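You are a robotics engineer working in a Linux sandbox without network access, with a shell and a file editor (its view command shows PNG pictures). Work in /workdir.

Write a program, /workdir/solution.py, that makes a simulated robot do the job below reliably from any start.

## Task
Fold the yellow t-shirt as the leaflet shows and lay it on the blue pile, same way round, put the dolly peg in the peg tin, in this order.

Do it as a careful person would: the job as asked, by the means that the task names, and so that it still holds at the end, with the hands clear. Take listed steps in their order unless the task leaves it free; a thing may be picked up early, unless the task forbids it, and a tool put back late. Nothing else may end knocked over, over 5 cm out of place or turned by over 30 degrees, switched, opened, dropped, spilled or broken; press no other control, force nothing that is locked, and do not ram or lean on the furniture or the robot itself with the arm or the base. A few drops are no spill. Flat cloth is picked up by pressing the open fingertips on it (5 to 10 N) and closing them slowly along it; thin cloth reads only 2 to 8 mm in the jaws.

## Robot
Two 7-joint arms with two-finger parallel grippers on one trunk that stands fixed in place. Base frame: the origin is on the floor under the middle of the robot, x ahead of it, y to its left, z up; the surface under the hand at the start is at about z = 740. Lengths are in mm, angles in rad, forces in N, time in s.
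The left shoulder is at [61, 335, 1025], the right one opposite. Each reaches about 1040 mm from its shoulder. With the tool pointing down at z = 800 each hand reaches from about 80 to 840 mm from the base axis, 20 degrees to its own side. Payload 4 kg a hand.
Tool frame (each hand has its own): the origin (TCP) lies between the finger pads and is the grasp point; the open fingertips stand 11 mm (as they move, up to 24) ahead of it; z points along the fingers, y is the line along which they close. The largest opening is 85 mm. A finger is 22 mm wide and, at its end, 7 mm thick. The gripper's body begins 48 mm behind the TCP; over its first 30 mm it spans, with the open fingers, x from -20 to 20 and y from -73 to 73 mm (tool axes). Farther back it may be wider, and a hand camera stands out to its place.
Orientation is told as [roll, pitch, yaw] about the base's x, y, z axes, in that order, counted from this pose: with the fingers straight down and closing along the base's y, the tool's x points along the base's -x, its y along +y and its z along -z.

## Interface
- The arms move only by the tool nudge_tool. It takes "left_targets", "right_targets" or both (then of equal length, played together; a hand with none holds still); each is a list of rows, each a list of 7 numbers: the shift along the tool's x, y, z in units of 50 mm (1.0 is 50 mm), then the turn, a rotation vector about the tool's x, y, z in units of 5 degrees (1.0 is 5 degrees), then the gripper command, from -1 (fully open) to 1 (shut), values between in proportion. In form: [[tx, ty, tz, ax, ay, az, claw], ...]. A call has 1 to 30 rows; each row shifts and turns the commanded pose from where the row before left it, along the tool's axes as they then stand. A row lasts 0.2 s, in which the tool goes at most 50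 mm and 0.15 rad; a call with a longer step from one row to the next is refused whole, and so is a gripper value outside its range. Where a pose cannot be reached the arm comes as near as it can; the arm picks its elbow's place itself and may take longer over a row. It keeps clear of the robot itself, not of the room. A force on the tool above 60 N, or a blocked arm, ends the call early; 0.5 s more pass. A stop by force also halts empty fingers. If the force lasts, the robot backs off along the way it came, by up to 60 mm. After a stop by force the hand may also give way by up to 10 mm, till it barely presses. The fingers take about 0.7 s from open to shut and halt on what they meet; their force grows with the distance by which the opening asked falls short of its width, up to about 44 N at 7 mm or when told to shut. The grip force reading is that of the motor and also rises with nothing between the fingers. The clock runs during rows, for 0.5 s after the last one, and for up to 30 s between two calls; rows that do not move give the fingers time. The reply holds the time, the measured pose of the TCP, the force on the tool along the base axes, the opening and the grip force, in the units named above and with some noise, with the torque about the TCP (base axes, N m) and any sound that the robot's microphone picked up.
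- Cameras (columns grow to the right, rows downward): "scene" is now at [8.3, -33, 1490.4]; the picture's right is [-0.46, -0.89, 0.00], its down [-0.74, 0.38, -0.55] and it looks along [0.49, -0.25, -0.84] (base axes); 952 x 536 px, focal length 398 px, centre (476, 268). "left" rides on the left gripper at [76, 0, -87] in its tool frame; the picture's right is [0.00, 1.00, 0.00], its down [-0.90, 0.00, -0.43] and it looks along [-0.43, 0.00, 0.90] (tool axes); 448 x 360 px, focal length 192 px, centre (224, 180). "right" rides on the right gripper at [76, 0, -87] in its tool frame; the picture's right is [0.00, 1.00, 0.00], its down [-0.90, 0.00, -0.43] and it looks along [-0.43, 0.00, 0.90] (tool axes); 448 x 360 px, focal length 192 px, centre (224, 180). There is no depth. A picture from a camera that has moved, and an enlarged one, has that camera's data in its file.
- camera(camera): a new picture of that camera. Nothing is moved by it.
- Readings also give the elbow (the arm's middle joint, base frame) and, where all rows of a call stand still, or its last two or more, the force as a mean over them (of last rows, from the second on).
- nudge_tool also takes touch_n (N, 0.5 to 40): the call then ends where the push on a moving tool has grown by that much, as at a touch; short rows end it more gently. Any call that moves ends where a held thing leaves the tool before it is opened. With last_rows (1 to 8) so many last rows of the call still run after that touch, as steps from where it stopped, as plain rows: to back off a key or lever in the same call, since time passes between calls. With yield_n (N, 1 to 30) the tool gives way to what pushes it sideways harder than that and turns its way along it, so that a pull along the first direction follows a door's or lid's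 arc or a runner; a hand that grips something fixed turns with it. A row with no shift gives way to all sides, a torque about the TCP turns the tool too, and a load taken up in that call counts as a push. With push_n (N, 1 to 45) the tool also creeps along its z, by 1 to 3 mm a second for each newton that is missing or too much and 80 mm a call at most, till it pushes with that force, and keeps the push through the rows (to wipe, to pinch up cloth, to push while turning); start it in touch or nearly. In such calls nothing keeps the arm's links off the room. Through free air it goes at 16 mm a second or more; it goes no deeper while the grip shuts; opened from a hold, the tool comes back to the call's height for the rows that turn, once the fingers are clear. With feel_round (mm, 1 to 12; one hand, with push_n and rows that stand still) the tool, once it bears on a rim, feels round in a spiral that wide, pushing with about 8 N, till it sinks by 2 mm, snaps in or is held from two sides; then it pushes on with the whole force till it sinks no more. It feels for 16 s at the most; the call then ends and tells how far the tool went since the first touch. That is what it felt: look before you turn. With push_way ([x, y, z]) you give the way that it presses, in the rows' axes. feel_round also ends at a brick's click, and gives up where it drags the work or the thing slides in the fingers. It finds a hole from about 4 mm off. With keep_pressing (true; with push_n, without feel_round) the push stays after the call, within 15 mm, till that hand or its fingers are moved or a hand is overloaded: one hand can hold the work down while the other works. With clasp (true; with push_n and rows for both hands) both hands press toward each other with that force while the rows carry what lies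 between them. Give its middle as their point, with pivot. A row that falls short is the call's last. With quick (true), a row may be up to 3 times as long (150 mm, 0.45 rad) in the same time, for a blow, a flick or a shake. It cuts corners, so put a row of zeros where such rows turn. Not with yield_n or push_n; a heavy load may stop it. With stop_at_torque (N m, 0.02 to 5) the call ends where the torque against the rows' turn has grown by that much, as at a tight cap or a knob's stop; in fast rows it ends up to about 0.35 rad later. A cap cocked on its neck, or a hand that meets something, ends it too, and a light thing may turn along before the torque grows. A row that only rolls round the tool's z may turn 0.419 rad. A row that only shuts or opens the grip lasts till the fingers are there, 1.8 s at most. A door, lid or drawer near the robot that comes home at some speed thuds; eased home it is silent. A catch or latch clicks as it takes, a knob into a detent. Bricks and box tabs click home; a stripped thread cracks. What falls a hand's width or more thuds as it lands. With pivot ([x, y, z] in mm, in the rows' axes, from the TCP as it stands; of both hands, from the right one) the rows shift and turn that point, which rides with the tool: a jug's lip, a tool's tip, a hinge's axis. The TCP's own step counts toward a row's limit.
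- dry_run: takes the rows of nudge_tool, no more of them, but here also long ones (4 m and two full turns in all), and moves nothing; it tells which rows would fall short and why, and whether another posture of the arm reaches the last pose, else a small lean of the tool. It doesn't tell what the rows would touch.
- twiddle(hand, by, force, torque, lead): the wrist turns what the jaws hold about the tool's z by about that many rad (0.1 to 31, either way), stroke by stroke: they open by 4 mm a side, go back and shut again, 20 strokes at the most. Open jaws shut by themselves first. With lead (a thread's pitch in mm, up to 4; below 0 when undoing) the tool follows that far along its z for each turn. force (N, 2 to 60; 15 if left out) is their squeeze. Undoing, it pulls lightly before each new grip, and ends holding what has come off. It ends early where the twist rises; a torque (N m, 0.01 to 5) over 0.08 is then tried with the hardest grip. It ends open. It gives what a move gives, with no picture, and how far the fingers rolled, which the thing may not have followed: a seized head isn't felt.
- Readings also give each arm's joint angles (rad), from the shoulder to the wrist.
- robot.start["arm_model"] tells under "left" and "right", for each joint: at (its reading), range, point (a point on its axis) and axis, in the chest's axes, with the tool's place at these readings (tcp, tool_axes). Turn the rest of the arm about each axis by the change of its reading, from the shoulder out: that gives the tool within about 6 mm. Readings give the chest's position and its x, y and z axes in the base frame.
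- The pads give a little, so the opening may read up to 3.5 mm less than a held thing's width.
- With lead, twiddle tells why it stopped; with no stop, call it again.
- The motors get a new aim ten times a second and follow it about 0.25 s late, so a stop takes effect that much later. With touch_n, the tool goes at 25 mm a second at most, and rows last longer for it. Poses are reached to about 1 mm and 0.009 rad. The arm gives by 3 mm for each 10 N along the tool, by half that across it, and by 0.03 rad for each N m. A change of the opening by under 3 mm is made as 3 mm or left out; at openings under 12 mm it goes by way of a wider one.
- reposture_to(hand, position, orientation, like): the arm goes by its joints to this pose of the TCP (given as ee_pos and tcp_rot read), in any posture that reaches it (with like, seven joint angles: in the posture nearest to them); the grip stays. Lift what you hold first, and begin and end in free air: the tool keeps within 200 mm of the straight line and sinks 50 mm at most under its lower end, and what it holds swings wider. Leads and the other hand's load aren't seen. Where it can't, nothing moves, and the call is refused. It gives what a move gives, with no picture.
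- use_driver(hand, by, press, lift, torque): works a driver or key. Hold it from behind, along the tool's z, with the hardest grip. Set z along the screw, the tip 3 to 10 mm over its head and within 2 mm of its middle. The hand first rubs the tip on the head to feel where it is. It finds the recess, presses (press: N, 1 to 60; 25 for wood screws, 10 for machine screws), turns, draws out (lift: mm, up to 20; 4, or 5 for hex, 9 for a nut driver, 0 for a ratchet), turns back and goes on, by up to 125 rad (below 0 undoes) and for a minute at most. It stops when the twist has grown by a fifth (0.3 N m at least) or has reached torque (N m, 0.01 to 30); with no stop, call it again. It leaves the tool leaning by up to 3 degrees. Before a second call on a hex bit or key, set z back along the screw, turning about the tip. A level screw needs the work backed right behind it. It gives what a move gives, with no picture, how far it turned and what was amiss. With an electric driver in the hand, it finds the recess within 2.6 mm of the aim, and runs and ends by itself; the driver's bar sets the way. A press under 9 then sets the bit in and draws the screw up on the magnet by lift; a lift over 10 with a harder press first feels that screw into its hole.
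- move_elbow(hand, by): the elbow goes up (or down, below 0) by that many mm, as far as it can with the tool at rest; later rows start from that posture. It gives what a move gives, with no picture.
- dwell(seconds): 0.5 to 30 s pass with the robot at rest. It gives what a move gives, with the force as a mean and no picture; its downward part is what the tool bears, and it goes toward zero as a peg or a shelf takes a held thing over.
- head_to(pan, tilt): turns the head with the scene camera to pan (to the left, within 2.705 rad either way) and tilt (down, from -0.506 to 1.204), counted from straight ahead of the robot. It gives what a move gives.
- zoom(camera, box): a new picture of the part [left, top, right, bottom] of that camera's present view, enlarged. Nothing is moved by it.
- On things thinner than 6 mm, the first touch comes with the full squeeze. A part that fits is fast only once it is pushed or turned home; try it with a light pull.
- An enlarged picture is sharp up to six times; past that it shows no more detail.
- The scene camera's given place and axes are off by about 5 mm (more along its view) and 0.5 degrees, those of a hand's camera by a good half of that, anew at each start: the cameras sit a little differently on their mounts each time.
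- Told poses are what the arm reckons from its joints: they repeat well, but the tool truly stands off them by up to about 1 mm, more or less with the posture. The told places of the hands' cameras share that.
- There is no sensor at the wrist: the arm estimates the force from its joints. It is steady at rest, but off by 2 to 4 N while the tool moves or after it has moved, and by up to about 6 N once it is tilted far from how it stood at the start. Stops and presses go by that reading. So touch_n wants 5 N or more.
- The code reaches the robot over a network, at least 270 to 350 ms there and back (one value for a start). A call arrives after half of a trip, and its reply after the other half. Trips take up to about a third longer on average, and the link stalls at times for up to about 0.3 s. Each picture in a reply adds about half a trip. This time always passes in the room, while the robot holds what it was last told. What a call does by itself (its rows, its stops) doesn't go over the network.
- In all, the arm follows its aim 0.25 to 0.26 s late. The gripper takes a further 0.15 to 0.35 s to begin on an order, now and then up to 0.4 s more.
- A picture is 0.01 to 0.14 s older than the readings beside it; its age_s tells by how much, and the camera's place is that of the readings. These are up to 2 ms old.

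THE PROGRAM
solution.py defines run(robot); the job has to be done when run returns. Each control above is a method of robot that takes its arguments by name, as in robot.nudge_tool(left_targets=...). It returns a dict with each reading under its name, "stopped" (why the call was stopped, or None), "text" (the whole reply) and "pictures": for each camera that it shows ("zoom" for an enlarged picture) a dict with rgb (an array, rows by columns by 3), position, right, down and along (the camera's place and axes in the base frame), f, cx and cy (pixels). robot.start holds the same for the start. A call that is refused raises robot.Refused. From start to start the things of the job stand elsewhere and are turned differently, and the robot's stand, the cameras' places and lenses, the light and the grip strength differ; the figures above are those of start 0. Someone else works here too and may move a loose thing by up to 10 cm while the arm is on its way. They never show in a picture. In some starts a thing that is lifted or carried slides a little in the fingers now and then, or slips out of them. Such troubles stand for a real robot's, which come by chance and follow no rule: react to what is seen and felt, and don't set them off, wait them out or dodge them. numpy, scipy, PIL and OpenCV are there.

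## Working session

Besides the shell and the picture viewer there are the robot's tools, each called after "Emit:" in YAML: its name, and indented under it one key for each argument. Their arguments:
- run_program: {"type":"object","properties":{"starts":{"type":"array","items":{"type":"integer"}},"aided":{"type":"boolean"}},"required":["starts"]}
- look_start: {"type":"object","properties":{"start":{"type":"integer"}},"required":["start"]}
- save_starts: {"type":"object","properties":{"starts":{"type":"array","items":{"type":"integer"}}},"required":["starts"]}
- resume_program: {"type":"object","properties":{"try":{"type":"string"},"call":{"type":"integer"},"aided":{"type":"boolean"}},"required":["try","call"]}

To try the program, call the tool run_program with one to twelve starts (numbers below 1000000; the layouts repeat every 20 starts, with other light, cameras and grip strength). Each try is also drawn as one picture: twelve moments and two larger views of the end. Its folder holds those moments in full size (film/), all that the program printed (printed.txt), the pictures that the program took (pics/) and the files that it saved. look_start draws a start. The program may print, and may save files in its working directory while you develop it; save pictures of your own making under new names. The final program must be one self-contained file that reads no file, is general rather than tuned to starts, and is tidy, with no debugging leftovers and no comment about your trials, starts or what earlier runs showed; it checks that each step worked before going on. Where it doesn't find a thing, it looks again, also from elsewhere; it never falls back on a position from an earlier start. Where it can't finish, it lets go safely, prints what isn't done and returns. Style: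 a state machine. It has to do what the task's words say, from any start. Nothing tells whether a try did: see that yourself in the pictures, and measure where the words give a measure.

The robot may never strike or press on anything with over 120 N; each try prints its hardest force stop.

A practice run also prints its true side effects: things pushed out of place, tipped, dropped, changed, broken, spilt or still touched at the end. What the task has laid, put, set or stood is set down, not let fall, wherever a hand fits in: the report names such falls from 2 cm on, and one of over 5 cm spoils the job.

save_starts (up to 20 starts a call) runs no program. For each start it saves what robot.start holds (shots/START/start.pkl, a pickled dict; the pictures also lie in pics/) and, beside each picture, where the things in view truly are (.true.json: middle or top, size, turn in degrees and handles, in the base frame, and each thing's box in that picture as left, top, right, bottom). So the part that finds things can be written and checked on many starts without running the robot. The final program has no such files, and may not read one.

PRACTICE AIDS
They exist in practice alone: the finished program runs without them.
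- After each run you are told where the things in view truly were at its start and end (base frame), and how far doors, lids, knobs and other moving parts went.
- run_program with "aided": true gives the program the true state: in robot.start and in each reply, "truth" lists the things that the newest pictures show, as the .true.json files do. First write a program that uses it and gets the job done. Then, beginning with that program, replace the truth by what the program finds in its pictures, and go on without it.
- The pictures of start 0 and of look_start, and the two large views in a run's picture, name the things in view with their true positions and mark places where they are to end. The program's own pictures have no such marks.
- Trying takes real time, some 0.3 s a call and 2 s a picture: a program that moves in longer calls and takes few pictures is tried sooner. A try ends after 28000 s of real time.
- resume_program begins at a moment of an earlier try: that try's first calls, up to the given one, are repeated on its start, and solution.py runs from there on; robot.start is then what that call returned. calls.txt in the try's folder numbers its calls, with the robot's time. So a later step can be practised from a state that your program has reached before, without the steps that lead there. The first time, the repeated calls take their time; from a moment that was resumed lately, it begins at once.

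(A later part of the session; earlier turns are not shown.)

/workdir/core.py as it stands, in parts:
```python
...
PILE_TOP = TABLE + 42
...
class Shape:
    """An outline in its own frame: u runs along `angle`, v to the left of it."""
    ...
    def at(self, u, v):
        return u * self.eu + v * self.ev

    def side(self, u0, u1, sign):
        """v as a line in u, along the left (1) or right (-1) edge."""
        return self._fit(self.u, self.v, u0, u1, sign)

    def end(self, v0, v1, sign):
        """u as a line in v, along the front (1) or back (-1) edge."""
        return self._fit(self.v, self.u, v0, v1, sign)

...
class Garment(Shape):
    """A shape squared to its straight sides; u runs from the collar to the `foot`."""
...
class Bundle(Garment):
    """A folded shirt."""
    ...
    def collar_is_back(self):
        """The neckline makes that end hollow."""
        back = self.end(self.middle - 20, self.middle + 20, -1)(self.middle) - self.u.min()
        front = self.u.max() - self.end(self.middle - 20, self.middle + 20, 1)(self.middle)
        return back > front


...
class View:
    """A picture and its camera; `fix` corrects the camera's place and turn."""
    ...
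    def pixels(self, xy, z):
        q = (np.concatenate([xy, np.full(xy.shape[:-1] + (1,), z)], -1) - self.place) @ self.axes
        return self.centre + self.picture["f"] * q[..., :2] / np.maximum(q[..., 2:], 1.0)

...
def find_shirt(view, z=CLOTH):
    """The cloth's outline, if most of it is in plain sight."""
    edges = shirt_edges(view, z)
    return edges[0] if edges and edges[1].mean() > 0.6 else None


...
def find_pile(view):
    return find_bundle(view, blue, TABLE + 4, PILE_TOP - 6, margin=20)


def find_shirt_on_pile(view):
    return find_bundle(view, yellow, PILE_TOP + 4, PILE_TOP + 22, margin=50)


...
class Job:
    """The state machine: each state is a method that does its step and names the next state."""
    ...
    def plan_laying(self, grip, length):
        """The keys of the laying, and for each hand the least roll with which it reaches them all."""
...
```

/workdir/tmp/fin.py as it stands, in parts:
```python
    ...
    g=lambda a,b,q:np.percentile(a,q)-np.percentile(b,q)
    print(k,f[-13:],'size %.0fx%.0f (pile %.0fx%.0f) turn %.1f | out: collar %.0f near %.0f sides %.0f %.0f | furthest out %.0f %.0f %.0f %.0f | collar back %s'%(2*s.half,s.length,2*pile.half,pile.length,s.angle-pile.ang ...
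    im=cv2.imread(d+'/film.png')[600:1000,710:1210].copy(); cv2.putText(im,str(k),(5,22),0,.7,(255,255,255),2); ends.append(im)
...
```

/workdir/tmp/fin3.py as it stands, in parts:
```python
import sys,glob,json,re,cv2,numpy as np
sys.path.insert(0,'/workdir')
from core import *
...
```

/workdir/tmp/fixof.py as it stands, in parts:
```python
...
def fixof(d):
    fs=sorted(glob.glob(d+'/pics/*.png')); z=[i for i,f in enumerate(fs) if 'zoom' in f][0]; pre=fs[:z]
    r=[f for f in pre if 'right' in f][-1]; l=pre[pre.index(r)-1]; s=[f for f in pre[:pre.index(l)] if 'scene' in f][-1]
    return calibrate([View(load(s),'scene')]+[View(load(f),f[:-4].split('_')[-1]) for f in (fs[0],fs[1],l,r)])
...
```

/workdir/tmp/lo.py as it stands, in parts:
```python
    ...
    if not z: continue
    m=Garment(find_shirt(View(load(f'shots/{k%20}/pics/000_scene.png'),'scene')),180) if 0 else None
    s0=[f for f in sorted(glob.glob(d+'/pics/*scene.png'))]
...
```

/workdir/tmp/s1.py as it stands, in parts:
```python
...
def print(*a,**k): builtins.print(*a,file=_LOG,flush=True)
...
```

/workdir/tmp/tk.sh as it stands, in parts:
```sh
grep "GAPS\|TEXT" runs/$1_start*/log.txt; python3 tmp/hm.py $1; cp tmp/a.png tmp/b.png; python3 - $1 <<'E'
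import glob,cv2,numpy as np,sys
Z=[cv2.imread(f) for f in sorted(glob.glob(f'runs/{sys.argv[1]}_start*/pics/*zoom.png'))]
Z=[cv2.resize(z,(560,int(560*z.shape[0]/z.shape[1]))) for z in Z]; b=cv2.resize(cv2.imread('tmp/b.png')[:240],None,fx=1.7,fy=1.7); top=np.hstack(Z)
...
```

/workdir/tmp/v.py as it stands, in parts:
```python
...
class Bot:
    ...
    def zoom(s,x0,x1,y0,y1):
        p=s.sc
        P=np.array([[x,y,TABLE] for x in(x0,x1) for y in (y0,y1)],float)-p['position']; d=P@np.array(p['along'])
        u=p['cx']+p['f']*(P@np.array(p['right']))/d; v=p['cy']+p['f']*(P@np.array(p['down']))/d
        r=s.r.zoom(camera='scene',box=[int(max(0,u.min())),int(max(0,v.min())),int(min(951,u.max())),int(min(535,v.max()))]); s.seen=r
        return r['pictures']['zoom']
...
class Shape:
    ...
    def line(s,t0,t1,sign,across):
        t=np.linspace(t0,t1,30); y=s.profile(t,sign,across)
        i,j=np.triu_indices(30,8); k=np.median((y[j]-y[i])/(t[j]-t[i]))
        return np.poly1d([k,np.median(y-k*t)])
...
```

```bash
cd /workdir && cat > tmp/fin4.py <<'EOF'
import sys,glob,json,re,cv2,numpy as np
sys.path.insert(0,'/workdir')
from core import *
def load(f):
    p=json.load(open(f[:-4]+'.json')); p['rgb']=cv2.imread(f)[...,::-1].copy(); return p
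tiles=[]
for k,pf,sfs in ((14003,'080',('117','128')),(14014,'102',('138','149'))):
    d=f'runs/069_start{k}/pics/'
    pile=find_pile(View(load(d+pf+'_scene.png'),'scene'))
    for sf in sfs:
        v=View(load(d+sf+'_scene.png'),'scene'); s=find_shirt_on_pile(v)
        laid=Shape(s.outline,pile.angle)
        g=lambda a,b,q:np.percentile(a,q)-np.percentile(b,q)
        print(k,sf,'size %.0fx%.0f (pile %.0fx%.0f) turn %.1f | out: collar %.0f near %.0f sides %.0f %.0f | furthest out %.0f %.0f %.0f %.0f | collar back %s'%(2*s.half,s.length,2*pile.half,pile.length,s.angle-pile.angle,-g(laid.u,pile.u,3),g(laid.u,pile.u,97),-g(laid.v,pile.v,3),g(laid.v,pile.v,97),-g(laid.u,pile.u,0),g(laid.u,pile.u,100),-g(laid.v,pile.v,0),g(laid.v,pile.v,100),s.collar_is_back()))
        S=2;N=600
        ii,jj=np.mgrid[0:N,0:N]
        xy=pile.centre+((ii-N/2)/S)[...,None]*pile.eu+((jj-N/2)/S)[...,None]*pile.ev
        uv=v.pixels(xy,PILE_TOP+12).astype('f4')
        im=cv2.remap(v.picture['rgb'],uv[...,0],uv[...,1],cv2.INTER_CUBIC)[...,::-1].copy()
        for o,c in((pile.outline,(255,255,0)),(s.outline,(0,0,255))):
            q=np.c_[(o-pile.centre)@pile.ev,(o-pile.centre)@pile.eu]*S+N/2
            cv2.polylines(im,[q.astype('i4')],True,c,1)
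        cv2.putText(im,f'{k} {sf}',(5,22),0,.7,(255,255,255),2); tiles.append(im)
cv2.imwrite('tmp/b.png',np.vstack([np.hstack(tiles[:2]),np.hstack(tiles[2:])]))
EOF
python3 tmp/fin4.py; for d in runs/069_*; do echo $d $(wc -l < $d/calls.txt) "first zoom at call" $(grep -m1 zoom $d/calls.txt | cut -d' ' -f1) "zooms" $(grep -c zoom $d/calls.txt) "head_to" $(grep -c head_to $d/calls.txt); done
```

```text
14003 117 size 173x211 (pile 168x213) turn 3.3 | out: collar -3 near -1 sides 15 2 | furthest out -3 -1 17 3 | collar back True
14003 128 size 171x209 (pile 168x213) turn 1.9 | out: collar -3 near -1 sides 7 2 | furthest out -2 -1 9 3 | collar back True
14014 138 size 177x219 (pile 170x216) turn 1.0 | out: collar 3 near -2 sides 13 4 | furthest out 3 -2 17 4 | collar back True
14014 149 size 176x215 (pile 170x216) turn -0.9 | out: collar 3 near -2 sides 6 4 | furthest out 2 -2 6 5 | collar back True
runs/069_start14000 145 first zoom at call 39 zooms 8 head_to 2
runs/069_start14001 126 first zoom at call 20 zooms 8 head_to 1
runs/069_start14003 136 first zoom at call 20 zooms 8 head_to 1
runs/069_start14004 145 first zoom at call 39 zooms 8 head_to 2
runs/069_start14005 145 first zoom at call 39 zooms 8 head_to 2
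runs/069_start14006 145 first zoom at call 39 zooms 8 head_to 2
runs/069_start14007 126 first zoom at call 20 zooms 8 head_to 1
runs/069_start14008 126 first zoom at call 20 zooms 8 head_to 1
runs/069_start14009 146 first zoom at call 39 zooms 8 head_to 2
runs/069_start14010 126 first zoom at call 20 zooms 8 head_to 1
runs/069_start14011 146 first zoom at call 39 zooms 8 head_to 2
runs/069_start14014 155 first zoom at call 39 zooms 8 head_to 2
```

View /workdir/tmp/b.png

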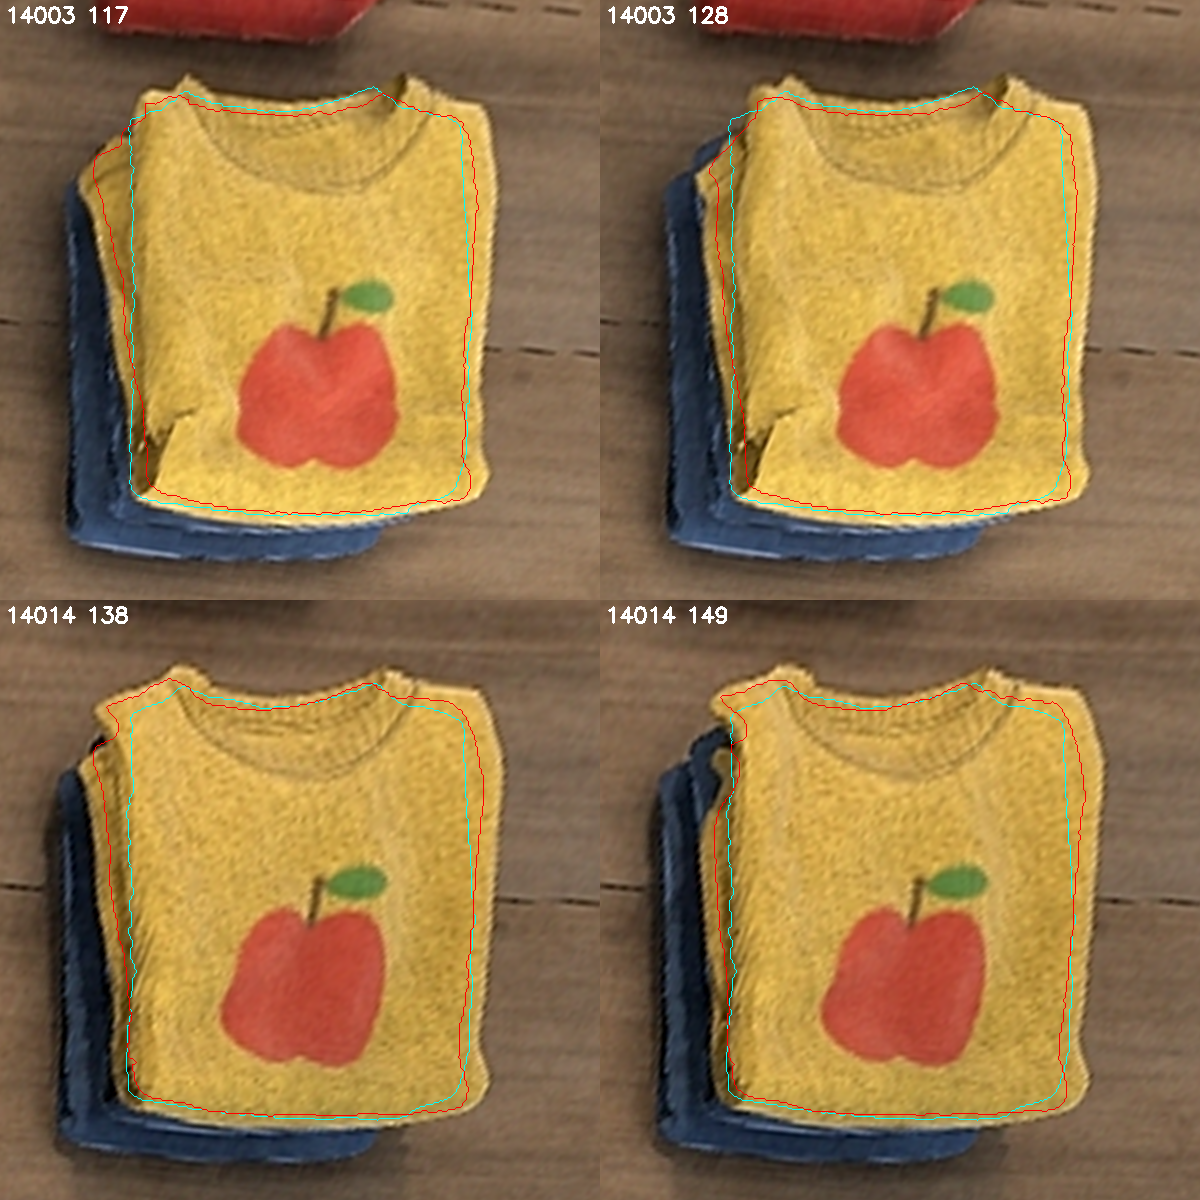

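View /workdir/runs/069_start14003/film.png

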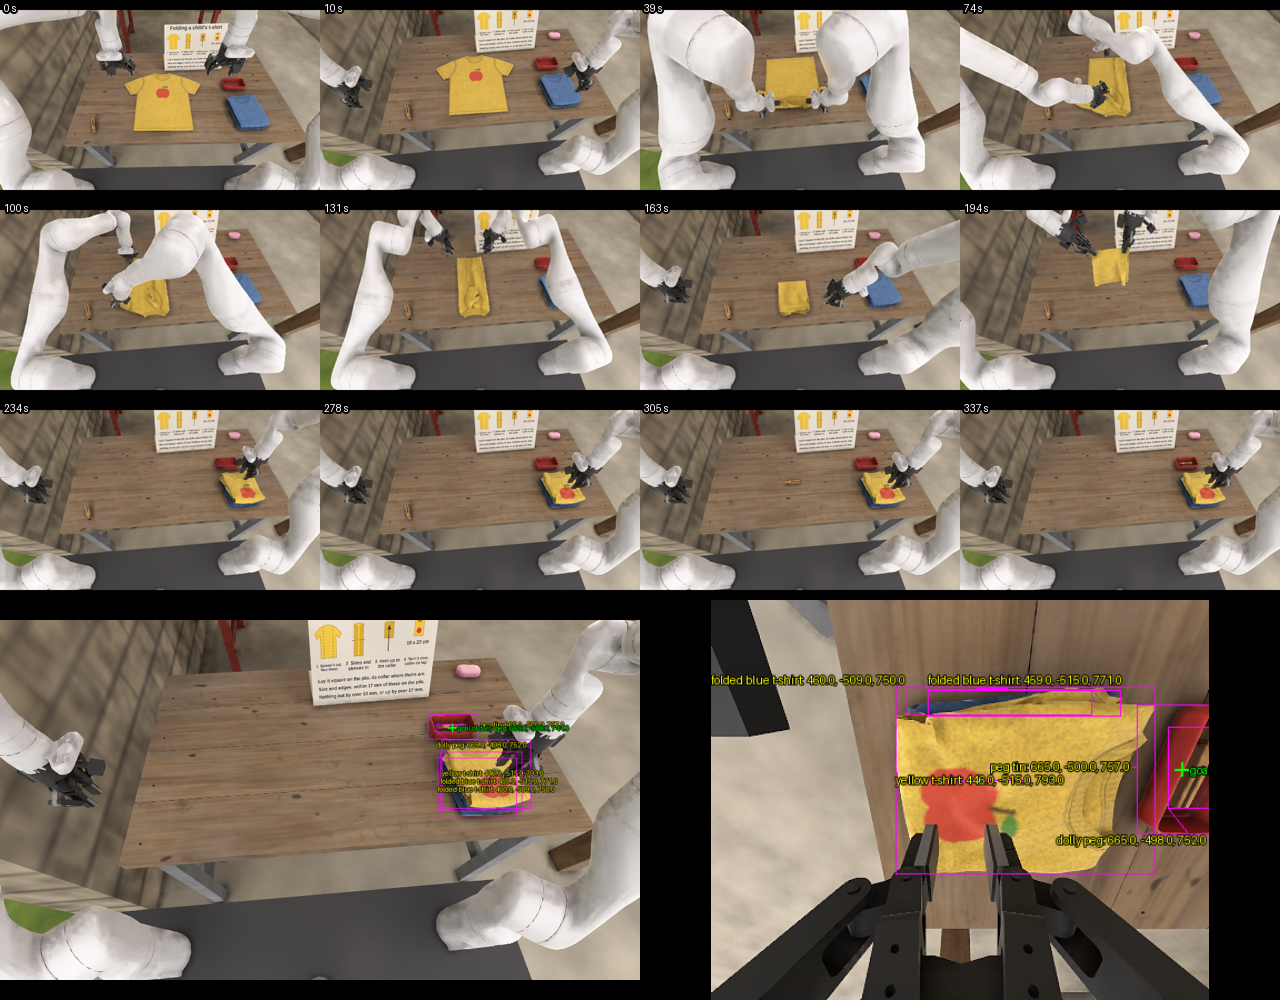

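```bash
cd /workdir && ls; ls tmp | head -100; python3 - <<'EOF'
import cv2,glob
print(sorted(glob.glob('runs/069_start14003/film/*')))
im=cv2.imread('runs/069_start14003/film.png')[615:715,295:450]
cv2.imwrite('tmp/c.png',cv2.resize(im,None,fx=7,fy=7,interpolation=cv2.INTER_CUBIC))
EOF
```

```text
__pycache__
core.py
dev
mk.sh
old
pics
runs
shots
solution.py
start0
tmp
v2.sh
var.sh
a.png
b.png
br.py
br2.py
cands.pkl
cases.py
cast.pkl
cast.py
cast2.py
clip.py
cu.py
d1.py
d2.py
d3.py
d4.py
d5.py
d6.py
d7.py
d8.py
d9.py
dur.py
ends.png
ev.py
fake.py
fin.py
fin2.py
fin3.py
fin4.py
fixof.py
gain.pkl
gain.py
hang.py
hang2.py
hm.py
kin.py
leaf.png
lo.py
log.txt
m0.png
m1.png
m2.png
m3.png
m4.png
mime.py
mime2.py
mont.py
pegset.py
pegset_old.py
pegv.py
pn.py
r.png
rect.py
s1.py
s2.py
sing.py
sing2.py
skew.py
st.py
state.pkl
sweep.py
syn.py
tcal.py
tinset.py
tk.sh
top.py
tops.py
turn.py
v.py
w.py
wid.py
['runs/069_start14003/film/00_0s.png', 'runs/069_start14003/film/01_10s.png', 'runs/069_start14003/film/02_39s.png', 'runs/069_start14003/film/03_74s.png', 'runs/069_start14003/film/04_100s.png', 'runs/069_start14003/film/05_131s.png', 'runs/069_start14003/film/06_163s.png', 'runs/069_start14003/film/07_194s.png', 'runs/069_start14003/film/08_234s.png', 'runs/069_start14003/film/09_278s.png', 'runs/069_start14003/film/10_305s.png', 'runs/069_start14003/film/11_337s.png']
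```

View /workdir/tmp/c.png

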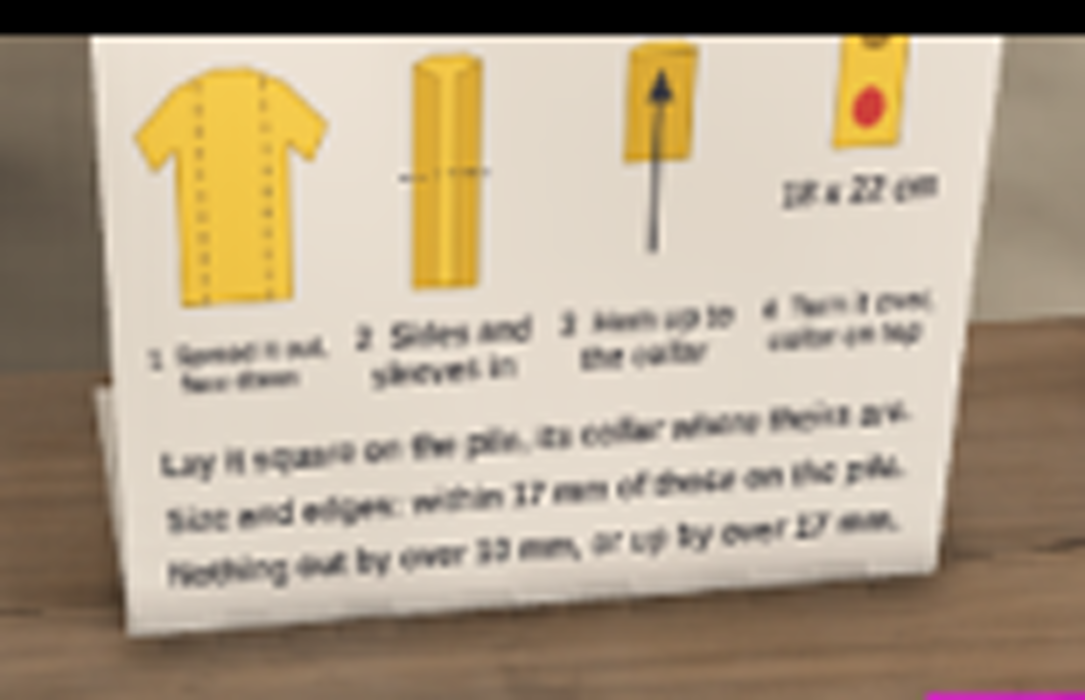

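```bash
cd /workdir && cp core.py old/core_069_ran.py && cat tmp/skew.py | head -40; cat mk.sh; cat runs/069_start14001/calls.txt | grep -n -E "zoom|camera" | awk '{printf "%s | ", $0}'; echo; ls runs/069_start14001/pics | grep -v json | tr '\n' ' '; cat tmp/fixof.py
```

```text
import sys,glob,re,json,pickle,runpy,numpy as np,cv2,os
G=runpy.run_path('/workdir/core.py'); globals().update({k:v for k,v in G.items() if k[0]!='_'})
def load(f):
    p=json.load(open(f[:-4]+'.json')); p['rgb']=cv2.imread(f)[:,:,::-1].copy(); return p
rows=[]
for run in sys.argv[1:]:
  for d in sorted(glob.glob(f'/workdir/runs/{run}_start*')):
    k=int(d.split('start')[1]); t=open(d+'/log.txt').read()
    if 'Could not fold' in t or 'Could not turn' in t or not os.path.exists(d+'/fix.pkl'): continue
    fix=pickle.load(open(d+'/fix.pkl','rb'))['scene']; Z=sorted(glob.glob(d+'/pics/*zoom.png'))
    pl=max([x for x in json.load(open(f'shots/{k%20}/pics/000_scene.true.json'))['things'] if x['name']=='folded blue t-shirt'],key=lambda x:x['centre'][2])
    T=[eval(x) for x in re.findall(r"TRUTH (\{'name': 'yellow.*)",t)]
    s=Garment(find_shirt(View(load(Z[5]),'scene',fix),746),0); b=Bundle(find_shirt(View(load(Z[7]),'scene',fix),754),0)
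    mid=lambda g,u0,u1:np.mean([g.side(u0,u1,q)((u0+u1)/2) for q in(1,-1)])
    col=mid(s,s.collar+45,s.collar+105)-s.middle; hem=mid(s,s.collar+s.length-60,s.collar+s.length-10)-s.middle; wa=mid(s,s.collar+190,s.collar+240)-s.middle
    Tb=[x for x in T if x['top_z']<800 and x['centre'][2]>748 and abs(np.array(x['centre'][:2])-b.centre).max()<30][-1]
    nb=np.array(Tb['neck'][:2])@b.ev-b.middle
    a=pl['yaw']+90; n=(np.array(T[-1]['neck'][:2])-pl['centre'][:2])@unit(a+90)
    L=t.split('\n'); i=[i for i,l in enumerate(L) if l.startswith('pinch<lay')][0]; P=[np.array(re.findall(r'\[([^\]]*)\]',L[i+j])[0].split(),float) for j in(1,2)]
    j=[i for i,l in enumerate(L) if l.startswith('carry<lay')][-1]; W=[float(re.search(r' w(\S+)',L[j+q]).group(1)) for q in(1,2)]
    grip=wrap(bearing(P[0][:2]-P[1][:2])-90-b.angle)
    pred=nb+205*np.tan(np.radians(grip))
    def tips(g):
        P=np.c_[g.u,g.v]; o=[]
        for q in(1,-1):
            m=(q*(P[:,1]-g.middle)>10); i=np.flatnonzero(m)[np.argmin(P[m,0])]; o.append(P[i])
        return np.mean(o,0)[1]-g.middle,np.degrees(np.arctan2(-(o[0][0]-o[1][0]),o[0][1]-o[1][1]))
    sp=Garment(find_shirt(View(load(Z[1]),'scene',fix),743),0)
    F=dict(col=col,foot=-np.degrees(s.foot[1]),tipv=tips(s)[0],tipa=tips(s)[1],spa=sp.angle-s.angle,spfoot=-np.degrees(sp.foot[1]),sptip=tips(sp)[0],sptipa=tips(sp)[1],ba=b.angle-s.angle,nb=nb,grip=grip,droll=np.linalg.norm(P[0][4:6])-np.linalg.norm(P[1][4:6]),dw=W[0]-W[1],final=n)
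    rows.append(list(F.values())); 
    if os.environ.get('V'): print(k,' '.join('%s%+.1f'%x for x in F.items()))
R=np.array(rows); N=list(F); print(' '.join('%s %.2f(m%.1f s%.1f)'%x for x in zip(N,np.corrcoef(R.T)[-1],R.mean(0),R.std(0))))
import itertools
for m in (1,2,3):
    out=[]
    for c in itertools.combinations(range(len(N)-1),m):
        A=np.c_[R[:,c],np.ones(len(R))]; w=np.linalg.lstsq(A,R[:,-1],rcond=None)[0]; h=np.diag(A@np.linalg.pinv(A)); out.append((np.sqrt(np.mean(((A@w-R[:,-1])/(1-h))**2)),[N[i] for i in c],np.round(w,2)))
    for o in sorted(out,key=lambda o:o[0])[:4]: print('%.1f'%o[0],*o[1:])
#!/bin/bash
cat core.py dev/patch.py ${1:+dev/$1.py} > solution.py; python3 -m py_compile solution.py; date
4:4 8.1 s camera | 5:5 9.2 s camera | 6:6 9.9 s camera | 8:8 13.9 s camera | 9:9 14.4 s camera | 10:10 14.9 s camera | 20:20 58.0 s zoom | 21:21 58.7 s zoom | 23:23 62.8 s camera | 33:33 98.4 s zoom | 34:34 99.1 s zoom | 36:36 103.9 s camera | 46:46 141.4 s zoom | 47:47 142.0 s zoom | 49:49 148.8 s camera | 58:58 201.6 s zoom | 60:60 204.5 s camera | 62:62 206.8 s zoom | 64:64 213.8 s camera | 69:69 224.4 s camera | 92:92 284.7 s camera | 94:94 287.2 s camera | 95:95 288.1 s camera | 96:96 288.9 s camera | 99:99 294.4 s camera | 109:109 316.2 s camera | 110:110 317.0 s camera | 113:113 322.2 s camera | 119:119 332.0 s camera | 125:125 343.8 s camera | 126:126 344.6 s camera | 
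000_left.png 000_right.png 000_scene.png 005_scene.png 006_scene.png 007_scene.png 009_left.png 010_right.png 011_scene.png 026_zoom.png 027_zoom.png 029_scene.png 043_zoom.png 044_zoom.png 047_scene.png 061_zoom.png 062_zoom.png 065_scene.png 078_zoom.png 080_scene.png 082_zoom.png 084_scene.png 089_scene.png 116_scene.png 118_scene.png 119_scene.png 120_scene.png 123_left.png 134_scene.png 135_scene.png 138_right.png 144_scene.png 150_scene.png 151_scene.png # camera corrections of a tidy run, recomputed from its pictures
import sys,glob,json,cv2,numpy as np
sys.path.insert(0,'/workdir')
from core import *
def load(f):
    p=json.load(open(f[:-4]+'.json')); p['rgb']=cv2.imread(f)[:,:,::-1].copy(); return p
def fixof(d):
    fs=sorted(glob.glob(d+'/pics/*.png')); z=[i for i,f in enumerate(fs) if 'zoom' in f][0]; pre=fs[:z]
    r=[f for f in pre if 'right' in f][-1]; l=pre[pre.index(r)-1]; s=[f for f in pre[:pre.index(l)] if 'scene' in f][-1]
    return calibrate([View(load(s),'scene')]+[View(load(f),f[:-4].split('_')[-1]) for f in (fs[0],fs[1],l,r)])
if __name__=='__main__': print({k:np.round(v,3).tolist() for k,v in fixof(sys.argv[1]).items()})
```

```bash
cd /workdir && sed -n 926,948p solution.py; ls dev old; cat tmp/hm.py | head -60
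```

```text
        self.fold_side(1)
        return State.FOLD_HEM

    def fold_side(self, side):
        """One hand takes the sleeve and the other the hem's corner, and they swing inward."""
        arms = self.arms
        hem_hand = "left" if side > 0 else "right"
        sleeve_hand = OTHER[hem_hand]
        shirt, middle = self.squared(self.look_at_shirt(Garment, CLOTH))
        out = side * shirt.ev

        v = side * (np.max(side * shirt.v) - 30)
        sleeve, sleeve_out = edge_near(shirt.outline, shirt.at(shirt.end(v - 3, v + 3, -1)(v), v))
        u = shirt.foot(middle + side * 130) - 24
        corner = shirt.at(u, shirt.side(u - 70, u, side)(u))
        outward = {sleeve_hand: wrap(sleeve_out, shirt.angle + side * 90), hem_hand: shirt.angle + side * 90}
        poses = {sleeve_hand: pinch_pose(sleeve_hand, sleeve, sleeve_out, -side * 150, SIDE_PINCH, lean=25),
                 hem_hand: pinch_pose(hem_hand, corner, outward[hem_hand], 0, SIDE_PINCH, lean=8)}
        overhang = {hand: poses[hand][:2] @ out - side * middle - line
                    for hand, line in ((sleeve_hand, SLEEVE_TURN), (hem_hand, HEM_TURN))}
        hands = [hand for hand in (sleeve_hand, hem_hand) if overhang[hand] > 5]

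        if hands:
dev:
a1.py
b1.py
c1.py
c2.py
d1.py
d2.py
e1.py
e2.py
e3.py
g1.py
h0.txt
h1.py
h1_body.py
h2.py
h2_body.py
h3.py
h4.py
l1.py
p1.py
patch.py
pl.txt
r1.py
s1.py
t1.py

old:
core_021.py
core_025.py
core_027.py
core_054.py
core_059.py
core_060.py
core_061b.py
core_065.py
core_069.py
core_069_ran.py
dev1
solution_061.py
# height maps from scans
import sys,glob,pickle,cv2,numpy as np
sys.path.insert(0,'/workdir'); import core as C
def height(f):
    c,z0,V=pickle.load(open(f,'rb')); V=[C.View(p,'right') for p in V]
    G=np.stack(np.mgrid[150:-150:-1,135:-135:-1],-1)+np.array(c); zs=np.arange(-4,56,1.); sc=[];ye=[]
    B=lambda a,s:cv2.GaussianBlur(a,(0,0),s)
    for z in zs:
        I=[];M=[]
        for v in V:
            uv=v.pixels(G,z0+z).astype('f4'); im=cv2.remap(v.picture['rgb'].astype('f4'),uv[...,0],uv[...,1],cv2.INTER_LINEAR)
            r,g,b=im.transpose(2,0,1); M.append(((r>1.4*b)&(r>50)).astype('f4')); g=np.log(r+g+10); g=B(g,.8)-B(g,4); I.append(g/np.sqrt(B(g*g,4)+1e-5))
        n=sum(I[i]*I[j]*M[i]*M[j] for i in range(5) for j in range(i)); w=sum(M[i]*M[j] for i in range(5) for j in range(i))
        sc.append(B(n,5)/(B(w,5)+2))
    sc=np.array(sc); k=sc.argmax(0); H=cv2.medianBlur(zs[k].astype('f4'),5); q=sc.max(0)
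    v=V[0]; P=np.concatenate([G,(z0+H)[...,None]],-1); qq=(P-v.place)@v.axes; uv=(v.centre+v.picture['f']*qq[...,:2]/qq[...,2:]).astype('f4')
    im=cv2.remap(v.picture['rgb'],uv[...,0],uv[...,1],cv2.INTER_LINEAR); r,g,b=im.astype('f4').transpose(2,0,1)
    m=C.opened((r>1.7*b)&(r>50)&(r<1.45*g),5); n,L,st,_=cv2.connectedComponentsWithStats(m.astype('u1')); m=L==1+st[1:,4].argmax(); m=C.morph(m,cv2.MORPH_ERODE,13)&(q>0.25)
    return H,m,im,q
if __name__=='__main__':
    ims=[]
    for f in [x for a in sys.argv[1:] for x in sorted(glob.glob(f'runs/{a}*/scan*.pkl'))]:
        H,m,im,q=height(f); p=np.percentile(H[m],[5,25,50,75,95,99.7]); print(f[5:],'pct',p,'up %.0f'%(p[-1]-p[2]),'q %.2f'%np.median(q[m]))
        col=cv2.applyColorMap(np.clip(H*255/45,0,255).astype('u1'),cv2.COLORMAP_JET)*m[...,None]
        o=np.vstack([im[...,::-1],col]).copy(); cv2.putText(o,f.split('start')[1][:-4],(3,14),0,.5,(255,255,255),1); ims.append(cv2.resize(o,None,fx=.8,fy=.8,interpolation=cv2.INTER_AREA))
    while len(ims)>8 and len(ims)%8: ims.append(ims[0]*0)
    cv2.imwrite('tmp/a.png',np.vstack([np.hstack(ims[i:i+8]) for i in range(0,len(ims),8)])[::1])
```

```bash
cd /workdir && cat > tmp/mid.py <<'EOF'
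import sys,glob,json,cv2,numpy as np
sys.path.insert(0,'/workdir'); sys.path.insert(0,'/workdir/tmp')
from core import *
from fixof import fixof,load
def tile(v,g,z,c,H,W,S=1.6):
    ii,jj=np.mgrid[0:H,0:W]
    xy=c-((ii-H/2)/S)[...,None]*g.eu-((jj-W/2)/S)[...,None]*g.ev
    uv=v.pixels(xy,z).astype('f4')
    im=cv2.remap(v.picture['rgb'],uv[...,0],uv[...,1],cv2.INTER_CUBIC)[...,::-1].copy()
    for s in(-88,88): cv2.line(im,(int(W/2+s*S),0),(int(W/2+s*S),H),(255,255,0),1)
    return im
T=[]
for d in sorted(glob.glob(f'runs/{sys.argv[1]}_start*')):
    k=d.split('start')[1]; fix=fixof(d)['scene']; Z=sorted(glob.glob(d+'/pics/*zoom.png'))
    vs=View(load(Z[5]),'scene',fix); vb=View(load(Z[7]),'scene',fix)
    s=Garment(find_shirt(vs,746),0); b=Bundle(find_shirt(vb,754),0)
    w=lambda g,u0,u1:g.side(u0,u1,1)((u0+u1)/2)-g.side(u0,u1,-1)((u0+u1)/2)
    print(k,'strip len %.0f width collar %.0f waist %.0f hem %.0f | bundle %.0fx%.0f'%(s.length,w(s,s.collar+45,s.collar+105),w(s,s.collar+190,s.collar+240),w(s,s.collar+s.length-60,s.collar+s.length-10),2*b.half,b.length))
    im=np.vstack([tile(vs,s,746,s.at(s.collar+s.length/2,s.middle),600,320,1.3),tile(vb,b,754,b.centre,340,320,1.3)])
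    cv2.putText(im,k,(5,22),0,.7,(255,255,255),2); T.append(im)
while len(T)%6: T.append(0*T[0])
cv2.imwrite('tmp/b.png',np.vstack([np.hstack(T[i:i+6]) for i in range(0,len(T),6)]))
EOF
python3 tmp/mid.py 069
```

```text
14000 strip len 446 width collar 182 waist 182 hem 179 | bundle 181x234
14001 strip len 447 width collar 172 waist 172 hem 176 | bundle 175x229
14003 strip len 447 width collar 172 waist 173 hem 171 | bundle 172x230
14004 strip len 425 width collar 177 waist 175 hem 177 | bundle 178x218
14005 strip len 444 width collar 172 waist 173 hem 177 | bundle 176x227
14006 strip len 443 width collar 171 waist 171 hem 174 | bundle 172x224
14007 strip len 442 width collar 166 waist 167 hem 170 | bundle 168x228
14008 strip len 447 width collar 170 waist 175 hem 188 | bundle 180x228
14009 strip len 435 width collar 178 waist 174 hem 180 | bundle 177x222
14010 strip len 435 width collar 182 waist 182 hem 183 | bundle 181x226
14011 strip len 446 width collar 179 waist 177 hem 183 | bundle 179x230
14014 strip len 443 width collar 180 waist 181 hem 182 | bundle 180x231
```

View /workdir/tmp/b.png

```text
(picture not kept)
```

```bash
cd /workdir && ls runs/069_start14006 runs/061_start12006; python3 -c "
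import json;d=json.load(open('shots/6/pics/000_scene.true.json'));print([x for x in d['things'] if 'shirt' in x['name']])"; cat dev/patch.py; cat > tmp/post.py <<'EOF'
import sys,glob,json,cv2,numpy as np
sys.path.insert(0,'/workdir'); sys.path.insert(0,'/workdir/tmp')
from core import *
from fixof import fixof,load
R=[]
for run in sys.argv[1:]:
  for d in sorted(glob.glob(f'runs/{run}_start*')):
    k=int(d.split('start')[1]); fix=fixof(d)['scene']; Z=sorted(glob.glob(d+'/pics/*zoom.png')); S=sorted(glob.glob(d+'/pics/*scene.png'))
    b=Bundle(find_shirt(View(load(Z[-1]),'scene',fix),754),0)
    piles=[p for p in(find_pile(View(load(f),'scene',fix)) for f in S if f<Z[-1]) if p]; pile=max(piles[1:] or piles,key=lambda p:p.area)
    j=Job.__new__(Job); j.pile=pile; grip=b.half-28
    length=b.foot(b.middle)-b.end(b.middle-grip,b.middle+grip,-1)(b.middle)
    keys,rolls=j.plan_laying(grip,length)
    sh=[s for s in(find_shirt_on_pile(View(load(f),'scene',fix)) for f in [f for f in S if f>Z[-1]][2:5]) if s]
    if not sh: print(k,'none'); continue
    s=sh[0]; laid=Shape(s.outline,pile.angle); g=lambda a,b,q:np.percentile(a,q)-np.percentile(b,q)
    row=[k%20,*pile.centre,pile.angle-180,keys[0][2],keys[-1][2],rolls['left'],rolls['right'],length,2*b.half,-g(laid.u,pile.u,3),g(laid.u,pile.u,97),-g(laid.v,pile.v,0),g(laid.v,pile.v,100)]
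    R.append((row,k))
for row,k in sorted(R): print(k,'L%2d pile %4.0f %4.0f a%5.1f pitch %2d last %3d rolls %2d %2d len %3.0f w %3.0f | collar %3.0f near %3.0f left %3.0f right %3.0f'%tuple(row))
A=np.array([r for r,k in R]); N='L x y a pitch last rl rr len w collar near left right'.split()
for t in range(10,14): print(N[t],'mean %.1f sd %.1f'%(A[:,t].mean(),A[:,t].std()),' '.join('%s %.2f'%(N[i],np.corrcoef(A[:,i],A[:,t])[0,1]) for i in range(1,14) if i!=t and A[:,i].std()>0))
EOF
python3 tmp/post.py 061 066 069
```

```text
runs/061_start12006:
calls.txt
film
film.png
pics
printed.txt
solution.py

runs/069_start14006:
calls.txt
film
film.png
pics
printed.txt
solution.py
[{'name': 'yellow t-shirt', 'centre': [469.0, 37.0, 742.0], 'corners': [[237.0, -129.0, 742.0], [583.0, -216.0, 743.0], [585.0, 289.0, 743.0], [238.0, 204.0, 742.0]], 'top_z': 749.0, 'own_corners': [[238.0, 204.0, 742.0], [237.0, -129.0, 742.0], [583.0, -216.0, 743.0], [585.0, 289.0, 743.0]], 'lies_open': 1.0, 'neck': [672.0, 36.0, 742.0], 'box': [403, 185, 596, 353]}, {'name': 'folded blue t-shirt', 'centre': [339.0, -274.0, 771.0], 'size': [189.0, 229.0, 21.0], 'yaw': -93.0, 'tilt': 0, 'foot_top_z': [761.0, 782.0], 'box': [583, 268, 667, 370]}, {'name': 'folded blue t-shirt', 'centre': [337.0, -273.0, 750.0], 'size': [189.0, 229.0, 21.0], 'yaw': -95.0, 'tilt': 0, 'foot_top_z': [738.0, 762.0], 'box': [576, 277, 656, 376]}]


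# ======== development patch
import builtins, time, pickle, traceback, sys
_LOG=open('log.txt','a'); _T0=time.time()
def print(*a,**k): builtins.print(*a,file=_LOG,flush=True)
np.set_printoptions(precision=1,suppress=True)
def _tag():
    f=sys._getframe(2); n=[]
    while f:
        if f.f_code.co_name not in('send','play','move','_send','run','<lambda>','_w','<module>'): n.append(f.f_code.co_name)
        if f.f_code.co_name=='run': break
        f=f.f_back
    return '<'.join(n[:3])
_send0=Arms.send
def _send(s,paths,**kw):
    tag=_tag()
    if hasattr(s.robot,'gaps') and isinstance(s.robot.gaps,dict): s.robot.tag=tag
    why=_send0(s,paths,**kw); l=s.reading
    ex=[x for x in l['text'].split('\n') if x and not x.startswith(('left_','right_','time','chest','head','truth','hardest','stops so')) and 'joints allow' not in x]
    if ex or why: print('   TEXT',tag,why,ex)
    print(tag,'t=%.1f real=%.0f'%(l['time'],time.time()-_T0),*['\n    %s %s tip%s F%s w%.1f g%.1f j%s'%(h[0],s.now[h],s.measured(h,0,0)[:3],l[h+'_ft_force'],l[h+'_width'],l[h+'_grip_force'],list(np.round(l[h+'_joint angles'],2).tolist())) for h in SIDE])
    return why
Arms.send=_send
_rp0=Arms.reposture
def _rp(s,h):
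    ok=_rp0(s,h)
    if not ok: print('NOREPOSTURE',h,s.now[h])
    return ok
Arms.reposture=_rp
for _s in State:
    if _s is State.DONE: continue
    def _mk(name,f):
        def _w(self):
            print('STATE',name,'t=%.0f'%self.arms.reading['time'])
            try: return f(self)
            except Exception as e:
                if not isinstance(e,Trouble): print(traceback.format_exc())
                raise
        return _w
    setattr(Job,_s.name.lower(),_mk(_s.name,getattr(Job,_s.name.lower())))
_las0=Job.look_at_shirt
def _las(s,kind,z,centre=None):
    g0=g=_las0(s,kind,z,centre); m=g.middle
    if s.spread and g.half>110: g,m=s.squared(g)
    print('SHAPE a %.1f mid %.0f w %.0f len %.0f area %.0f | L %.0f %.0f R %.0f %.0f'%(g.angle,g.middle,2*g.half,g.length,g.area/1000,*[sg*(g.side(u-30,u+30,sg)(u)-m) for sg in(1,-1) for u in(g.collar+80,g.collar+g.length-50)]))
    return g0
Job.look_at_shirt=_las
for _n in('with_hands_raised','with_head_turned','with_hand_cameras'):
    def _mk(name,f):
        def _w(self,find): print('SEARCH',name); return f(self,find)
        return _w
    setattr(Eyes,_n,_mk(_n,getattr(Eyes,_n)))
class _Spy:
    def __init__(s,r): s.__dict__['r']=r
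    def __getattr__(s,n):
        f=getattr(s.r,n)
        if n not in('camera','zoom'): return f
        def g(**k):
            o=f(**k)
            for t in o.get('truth',[]):
                if t['name'] in('yellow t-shirt','dolly peg'): print('TRUTH',{k:t[k] for k in t if k not in('box','size')})
            return o
        return g
def which(robot):
    key=tuple(robot.start['left_ee_pos'][:2])
    L={0:(531.1,113.4),1:(486.5,242.2),2:(514.7,173.2),3:(433.0,153.6),4:(451.7,83.8),5:(457.5,45.8),6:(554.2,293.8),7:(492.3,230.4),8:(465.8,280.9),9:(509.9,187.6),10:(523.5,346.0),11:(509.1,188.6),12:(491.5,233.4),13:(470.1,272.6),14:(375.3,25.2),15:(548.2,304.2),16:(512.1,181.5),17:(423.5,178.8),18:(505.1,199.8),19:(497.9,219.0)}
    return min(L,key=lambda k:np.hypot(L[k][0]-key[0],L[k][1]-key[1]))
VARIANTS={}
def run(robot):
    V=VARIANTS.get(which(robot),{}); print('VARIANT',V); globals().update(V)
    job=Job(_Spy(robot)); job.run(); print('END t=%.0f'%job.arms.reading['time'])
    pickle.dump(job.eyes.fix,open('fix.pkl','wb'))
    if job.pile:
        job.eyes.look(); job.eyes.look_closely(job.pile.centre+(60,0),200); scan(job,job.pile.centre); AFTER(job)
def resumed(robot,fix):
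    robot.start.setdefault('pictures',{})
    for h in SIDE: robot.start['pictures'].setdefault(h,dict(right=[1,0,0],down=[0,1,0],along=[0,0,1],position=[0,0,0],cx=0,cy=0))
    job=Job(_Spy(robot)); job.eyes.fix['scene']=np.array(fix); job.eyes.look(); job.spread=Garment(find_shirt(job.eyes.scene),0); return job
_rel0=Arms.release
def _rel(s,keys):
    tag=_tag()
    def look(w):
        if isinstance(s.robot,_Spy) and type(s.robot.r).__name__!='Fake' and 'lay_on' in tag:
            for t in s.robot.r.camera(camera='scene').get('truth',[]):
                if t['name']=='yellow t-shirt': print('NECK',w,t['neck'],t['centre'])
    look('before'); _rel0(s,keys); look('after')
Arms.release=_rel
def scan(job,centre,z=PILE_TOP,hand='right'):
    arms=job.arms; V=[]; s=SIDE[hand]
    for d in((0,0),(60,0),(0,60),(-60,0),(0,-60)):
        arms.move({hand:[pose(centre+d+np.array([0,-s*20]),z+135,s*90,opening=85)]*3}); V.append(job.eyes.look(hand).picture)
    arms.move({hand:[alter(rest_pose(hand),up=40)]})
    import glob; pickle.dump((centre,z,V),open('scan%d.pkl'%len(glob.glob('scan*.pkl')),'wb'))
def AFTER(job): pass
13020 L 0 pile  450 -426 a  6.2 pitch 20 last  10 rolls 40 15 len 217 w 176 | collar  -5 near   1 left   1 right   6
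12000 L 0 pile  451 -425 a  6.2 pitch 20 last  10 rolls 40 15 len 221 w 182 | collar  -4 near   1 left  28 right   8
14000 L 0 pile  453 -427 a  6.2 pitch 20 last  10 rolls 40 15 len 223 w 181 | collar   6 near  -2 left  12 right   2
12001 L 1 pile  376 -425 a -0.2 pitch 15 last  10 rolls 35 15 len 212 w 183 | collar  -3 near   4 left  15 right   3
14001 L 1 pile  376 -425 a -0.4 pitch 15 last  10 rolls 35 15 len 216 w 175 | collar  -5 near   2 left  12 right  -1
13021 L 1 pile  379 -424 a -0.2 pitch 15 last  10 rolls 35 15 len 215 w 176 | collar  -7 near   2 left  20 right  -7
12002 L 2 pile  362 -360 a-10.3 pitch 15 last   0 rolls 30 25 len 214 w 179 | collar  -2 near   5 left   4 right   6
13022 L 2 pile  362 -361 a -9.9 pitch 15 last   0 rolls 30 20 len 214 w 182 | collar  -6 near   4 left  13 right   1
12003 L 3 pile  453 -515 a  2.6 pitch 40 last  10 rolls 45 15 len 219 w 188 | collar   5 near   0 left  14 right   1
14003 L 3 pile  454 -516 a  3.2 pitch 40 last  10 rolls 45 15 len 221 w 172 | collar  -2 near  -1 left  17 right   3
13023 L 3 pile  455 -514 a  3.0 pitch 40 last  10 rolls 45 15 len 217 w 180 | collar   2 near  -5 left  36 right  -2
14004 L 4 pile  354 -407 a-13.8 pitch 20 last  10 rolls 40 30 len 211 w 178 | collar  -1 near   3 left   3 right   7
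12004 L 4 pile  354 -409 a-13.9 pitch 20 last  10 rolls 40 30 len 216 w 172 | collar  -8 near   5 left   6 right  -0
14005 L 5 pile  400 -456 a-15.1 pitch 40 last  10 rolls 35 15 len 217 w 176 | collar  -5 near  -4 left  -2 right  -1
12005 L 5 pile  400 -455 a-15.4 pitch 40 last  10 rolls 35 15 len 218 w 182 | collar  -4 near   2 left   6 right   7
14006 L 6 pile  332 -273 a -3.3 pitch 15 last -10 rolls 20 30 len 220 w 172 | collar -18 near   9 left   6 right  -2
12006 L 6 pile  335 -274 a -3.0 pitch 15 last -10 rolls 20 25 len 215 w 181 | collar  -9 near   3 left   6 right   5
12007 L 7 pile  380 -341 a -4.0 pitch 15 last  10 rolls 25 30 len 218 w 176 | collar -13 near   6 left   7 right  -0
14007 L 7 pile  381 -338 a -4.2 pitch 15 last  10 rolls 25 30 len 215 w 168 | collar  -6 near   5 left   2 right  -3
12008 L 8 pile  372 -365 a -2.1 pitch 15 last  10 rolls 30 25 len 217 w 168 | collar -12 near   3 left  -8 right   0
14008 L 8 pile  373 -364 a -2.5 pitch 15 last  10 rolls 25 25 len 214 w 180 | collar  -3 near   1 left   0 right   3
14009 L 9 pile  395 -413 a-10.7 pitch 30 last  10 rolls 30 15 len 213 w 177 | collar  -3 near   2 left   3 right   1
12009 L 9 pile  396 -415 a-10.6 pitch 30 last  10 rolls 35 15 len 216 w 173 | collar  -5 near  -0 left   1 right   5
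12010 L10 pile  430 -331 a  0.2 pitch 15 last  10 rolls 30 15 len 220 w 178 | collar  -6 near   1 left  14 right  -4
14010 L10 pile  431 -330 a  0.4 pitch 15 last  10 rolls 30 15 len 220 w 181 | collar  -2 near   1 left  10 right   2
14011 L11 pile  467 -416 a 11.0 pitch 20 last  10 rolls 35 15 len 219 w 179 | collar   1 near   3 left   9 right  13
12011 L11 pile  467 -414 a 11.2 pitch 20 last  10 rolls 35 15 len 218 w 179 | collar  -1 near   5 left  13 right   3
13012 L12 pile  327 -346 a  1.2 pitch 15 last  10 rolls 20 30 len 214 w 168 | collar -13 near   3 left  -3 right  -4
13013 L13 pile  360 -316 a 14.7 pitch 15 last  10 rolls 20 20 len 216 w 178 | collar -14 near   3 left  10 right  -4
14014 L14 pile  432 -576 a  0.8 pitch 50 last  10 rolls 55 15 len 219 w 180 | collar   2 near  -1 left  18 right   4
13014 L14 pile  432 -578 a  0.4 pitch 50 last  10 rolls 55 15 len 219 w 183 | collar  -1 near  -1 left  26 right   1
13015 L15 pile  362 -336 a 20.3 pitch 15 last  10 rolls 20 15 len 216 w 187 | collar  -3 near   3 left  16 right  10
13016 L16 pile  362 -467 a-11.9 pitch 30 last  10 rolls 40 15 len 217 w 183 | collar  -5 near   1 left   7 right   0
13017 L17 pile  347 -391 a -4.9 pitch 15 last  10 rolls 30 25 len 212 w 178 | collar   3 near  -2 left  16 right   4
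13018 L18 pile  374 -356 a -0.9 pitch 15 last  10 rolls 25 25 len 219 w 176 | collar  -3 near   0 left  10 right   8
13019 L19 pile  380 -407 a  1.0 pitch 15 last  10 rolls 35 15 len 217 w 178 | collar  -4 near   3 left  11 right  -0
collar mean -4.3 sd 5.1 x 0.60 y -0.62 a 0.11 pitch 0.43 last 0.40 rl 0.62 rr -0.52 len 0.11 w 0.54 near -0.62 left 0.43 right 0.43
near mean 1.8 sd 2.8 x -0.48 y 0.61 a -0.05 pitch -0.59 last -0.44 rl -0.52 rr 0.54 len -0.23 w -0.25 collar -0.62 left -0.38 right -0.07
left mean 9.9 sd 8.9 x 0.45 y -0.46 a 0.40 pitch 0.32 last 0.11 rl 0.48 rr -0.46 len 0.29 w 0.49 collar 0.43 near -0.38 right 0.00
right mean 2.1 sd 4.2 x 0.20 y -0.07 a 0.12 pitch 0.05 last -0.01 rl 0.09 rr -0.11 len 0.04 w 0.39 collar 0.43 near -0.07 left 0.00
```

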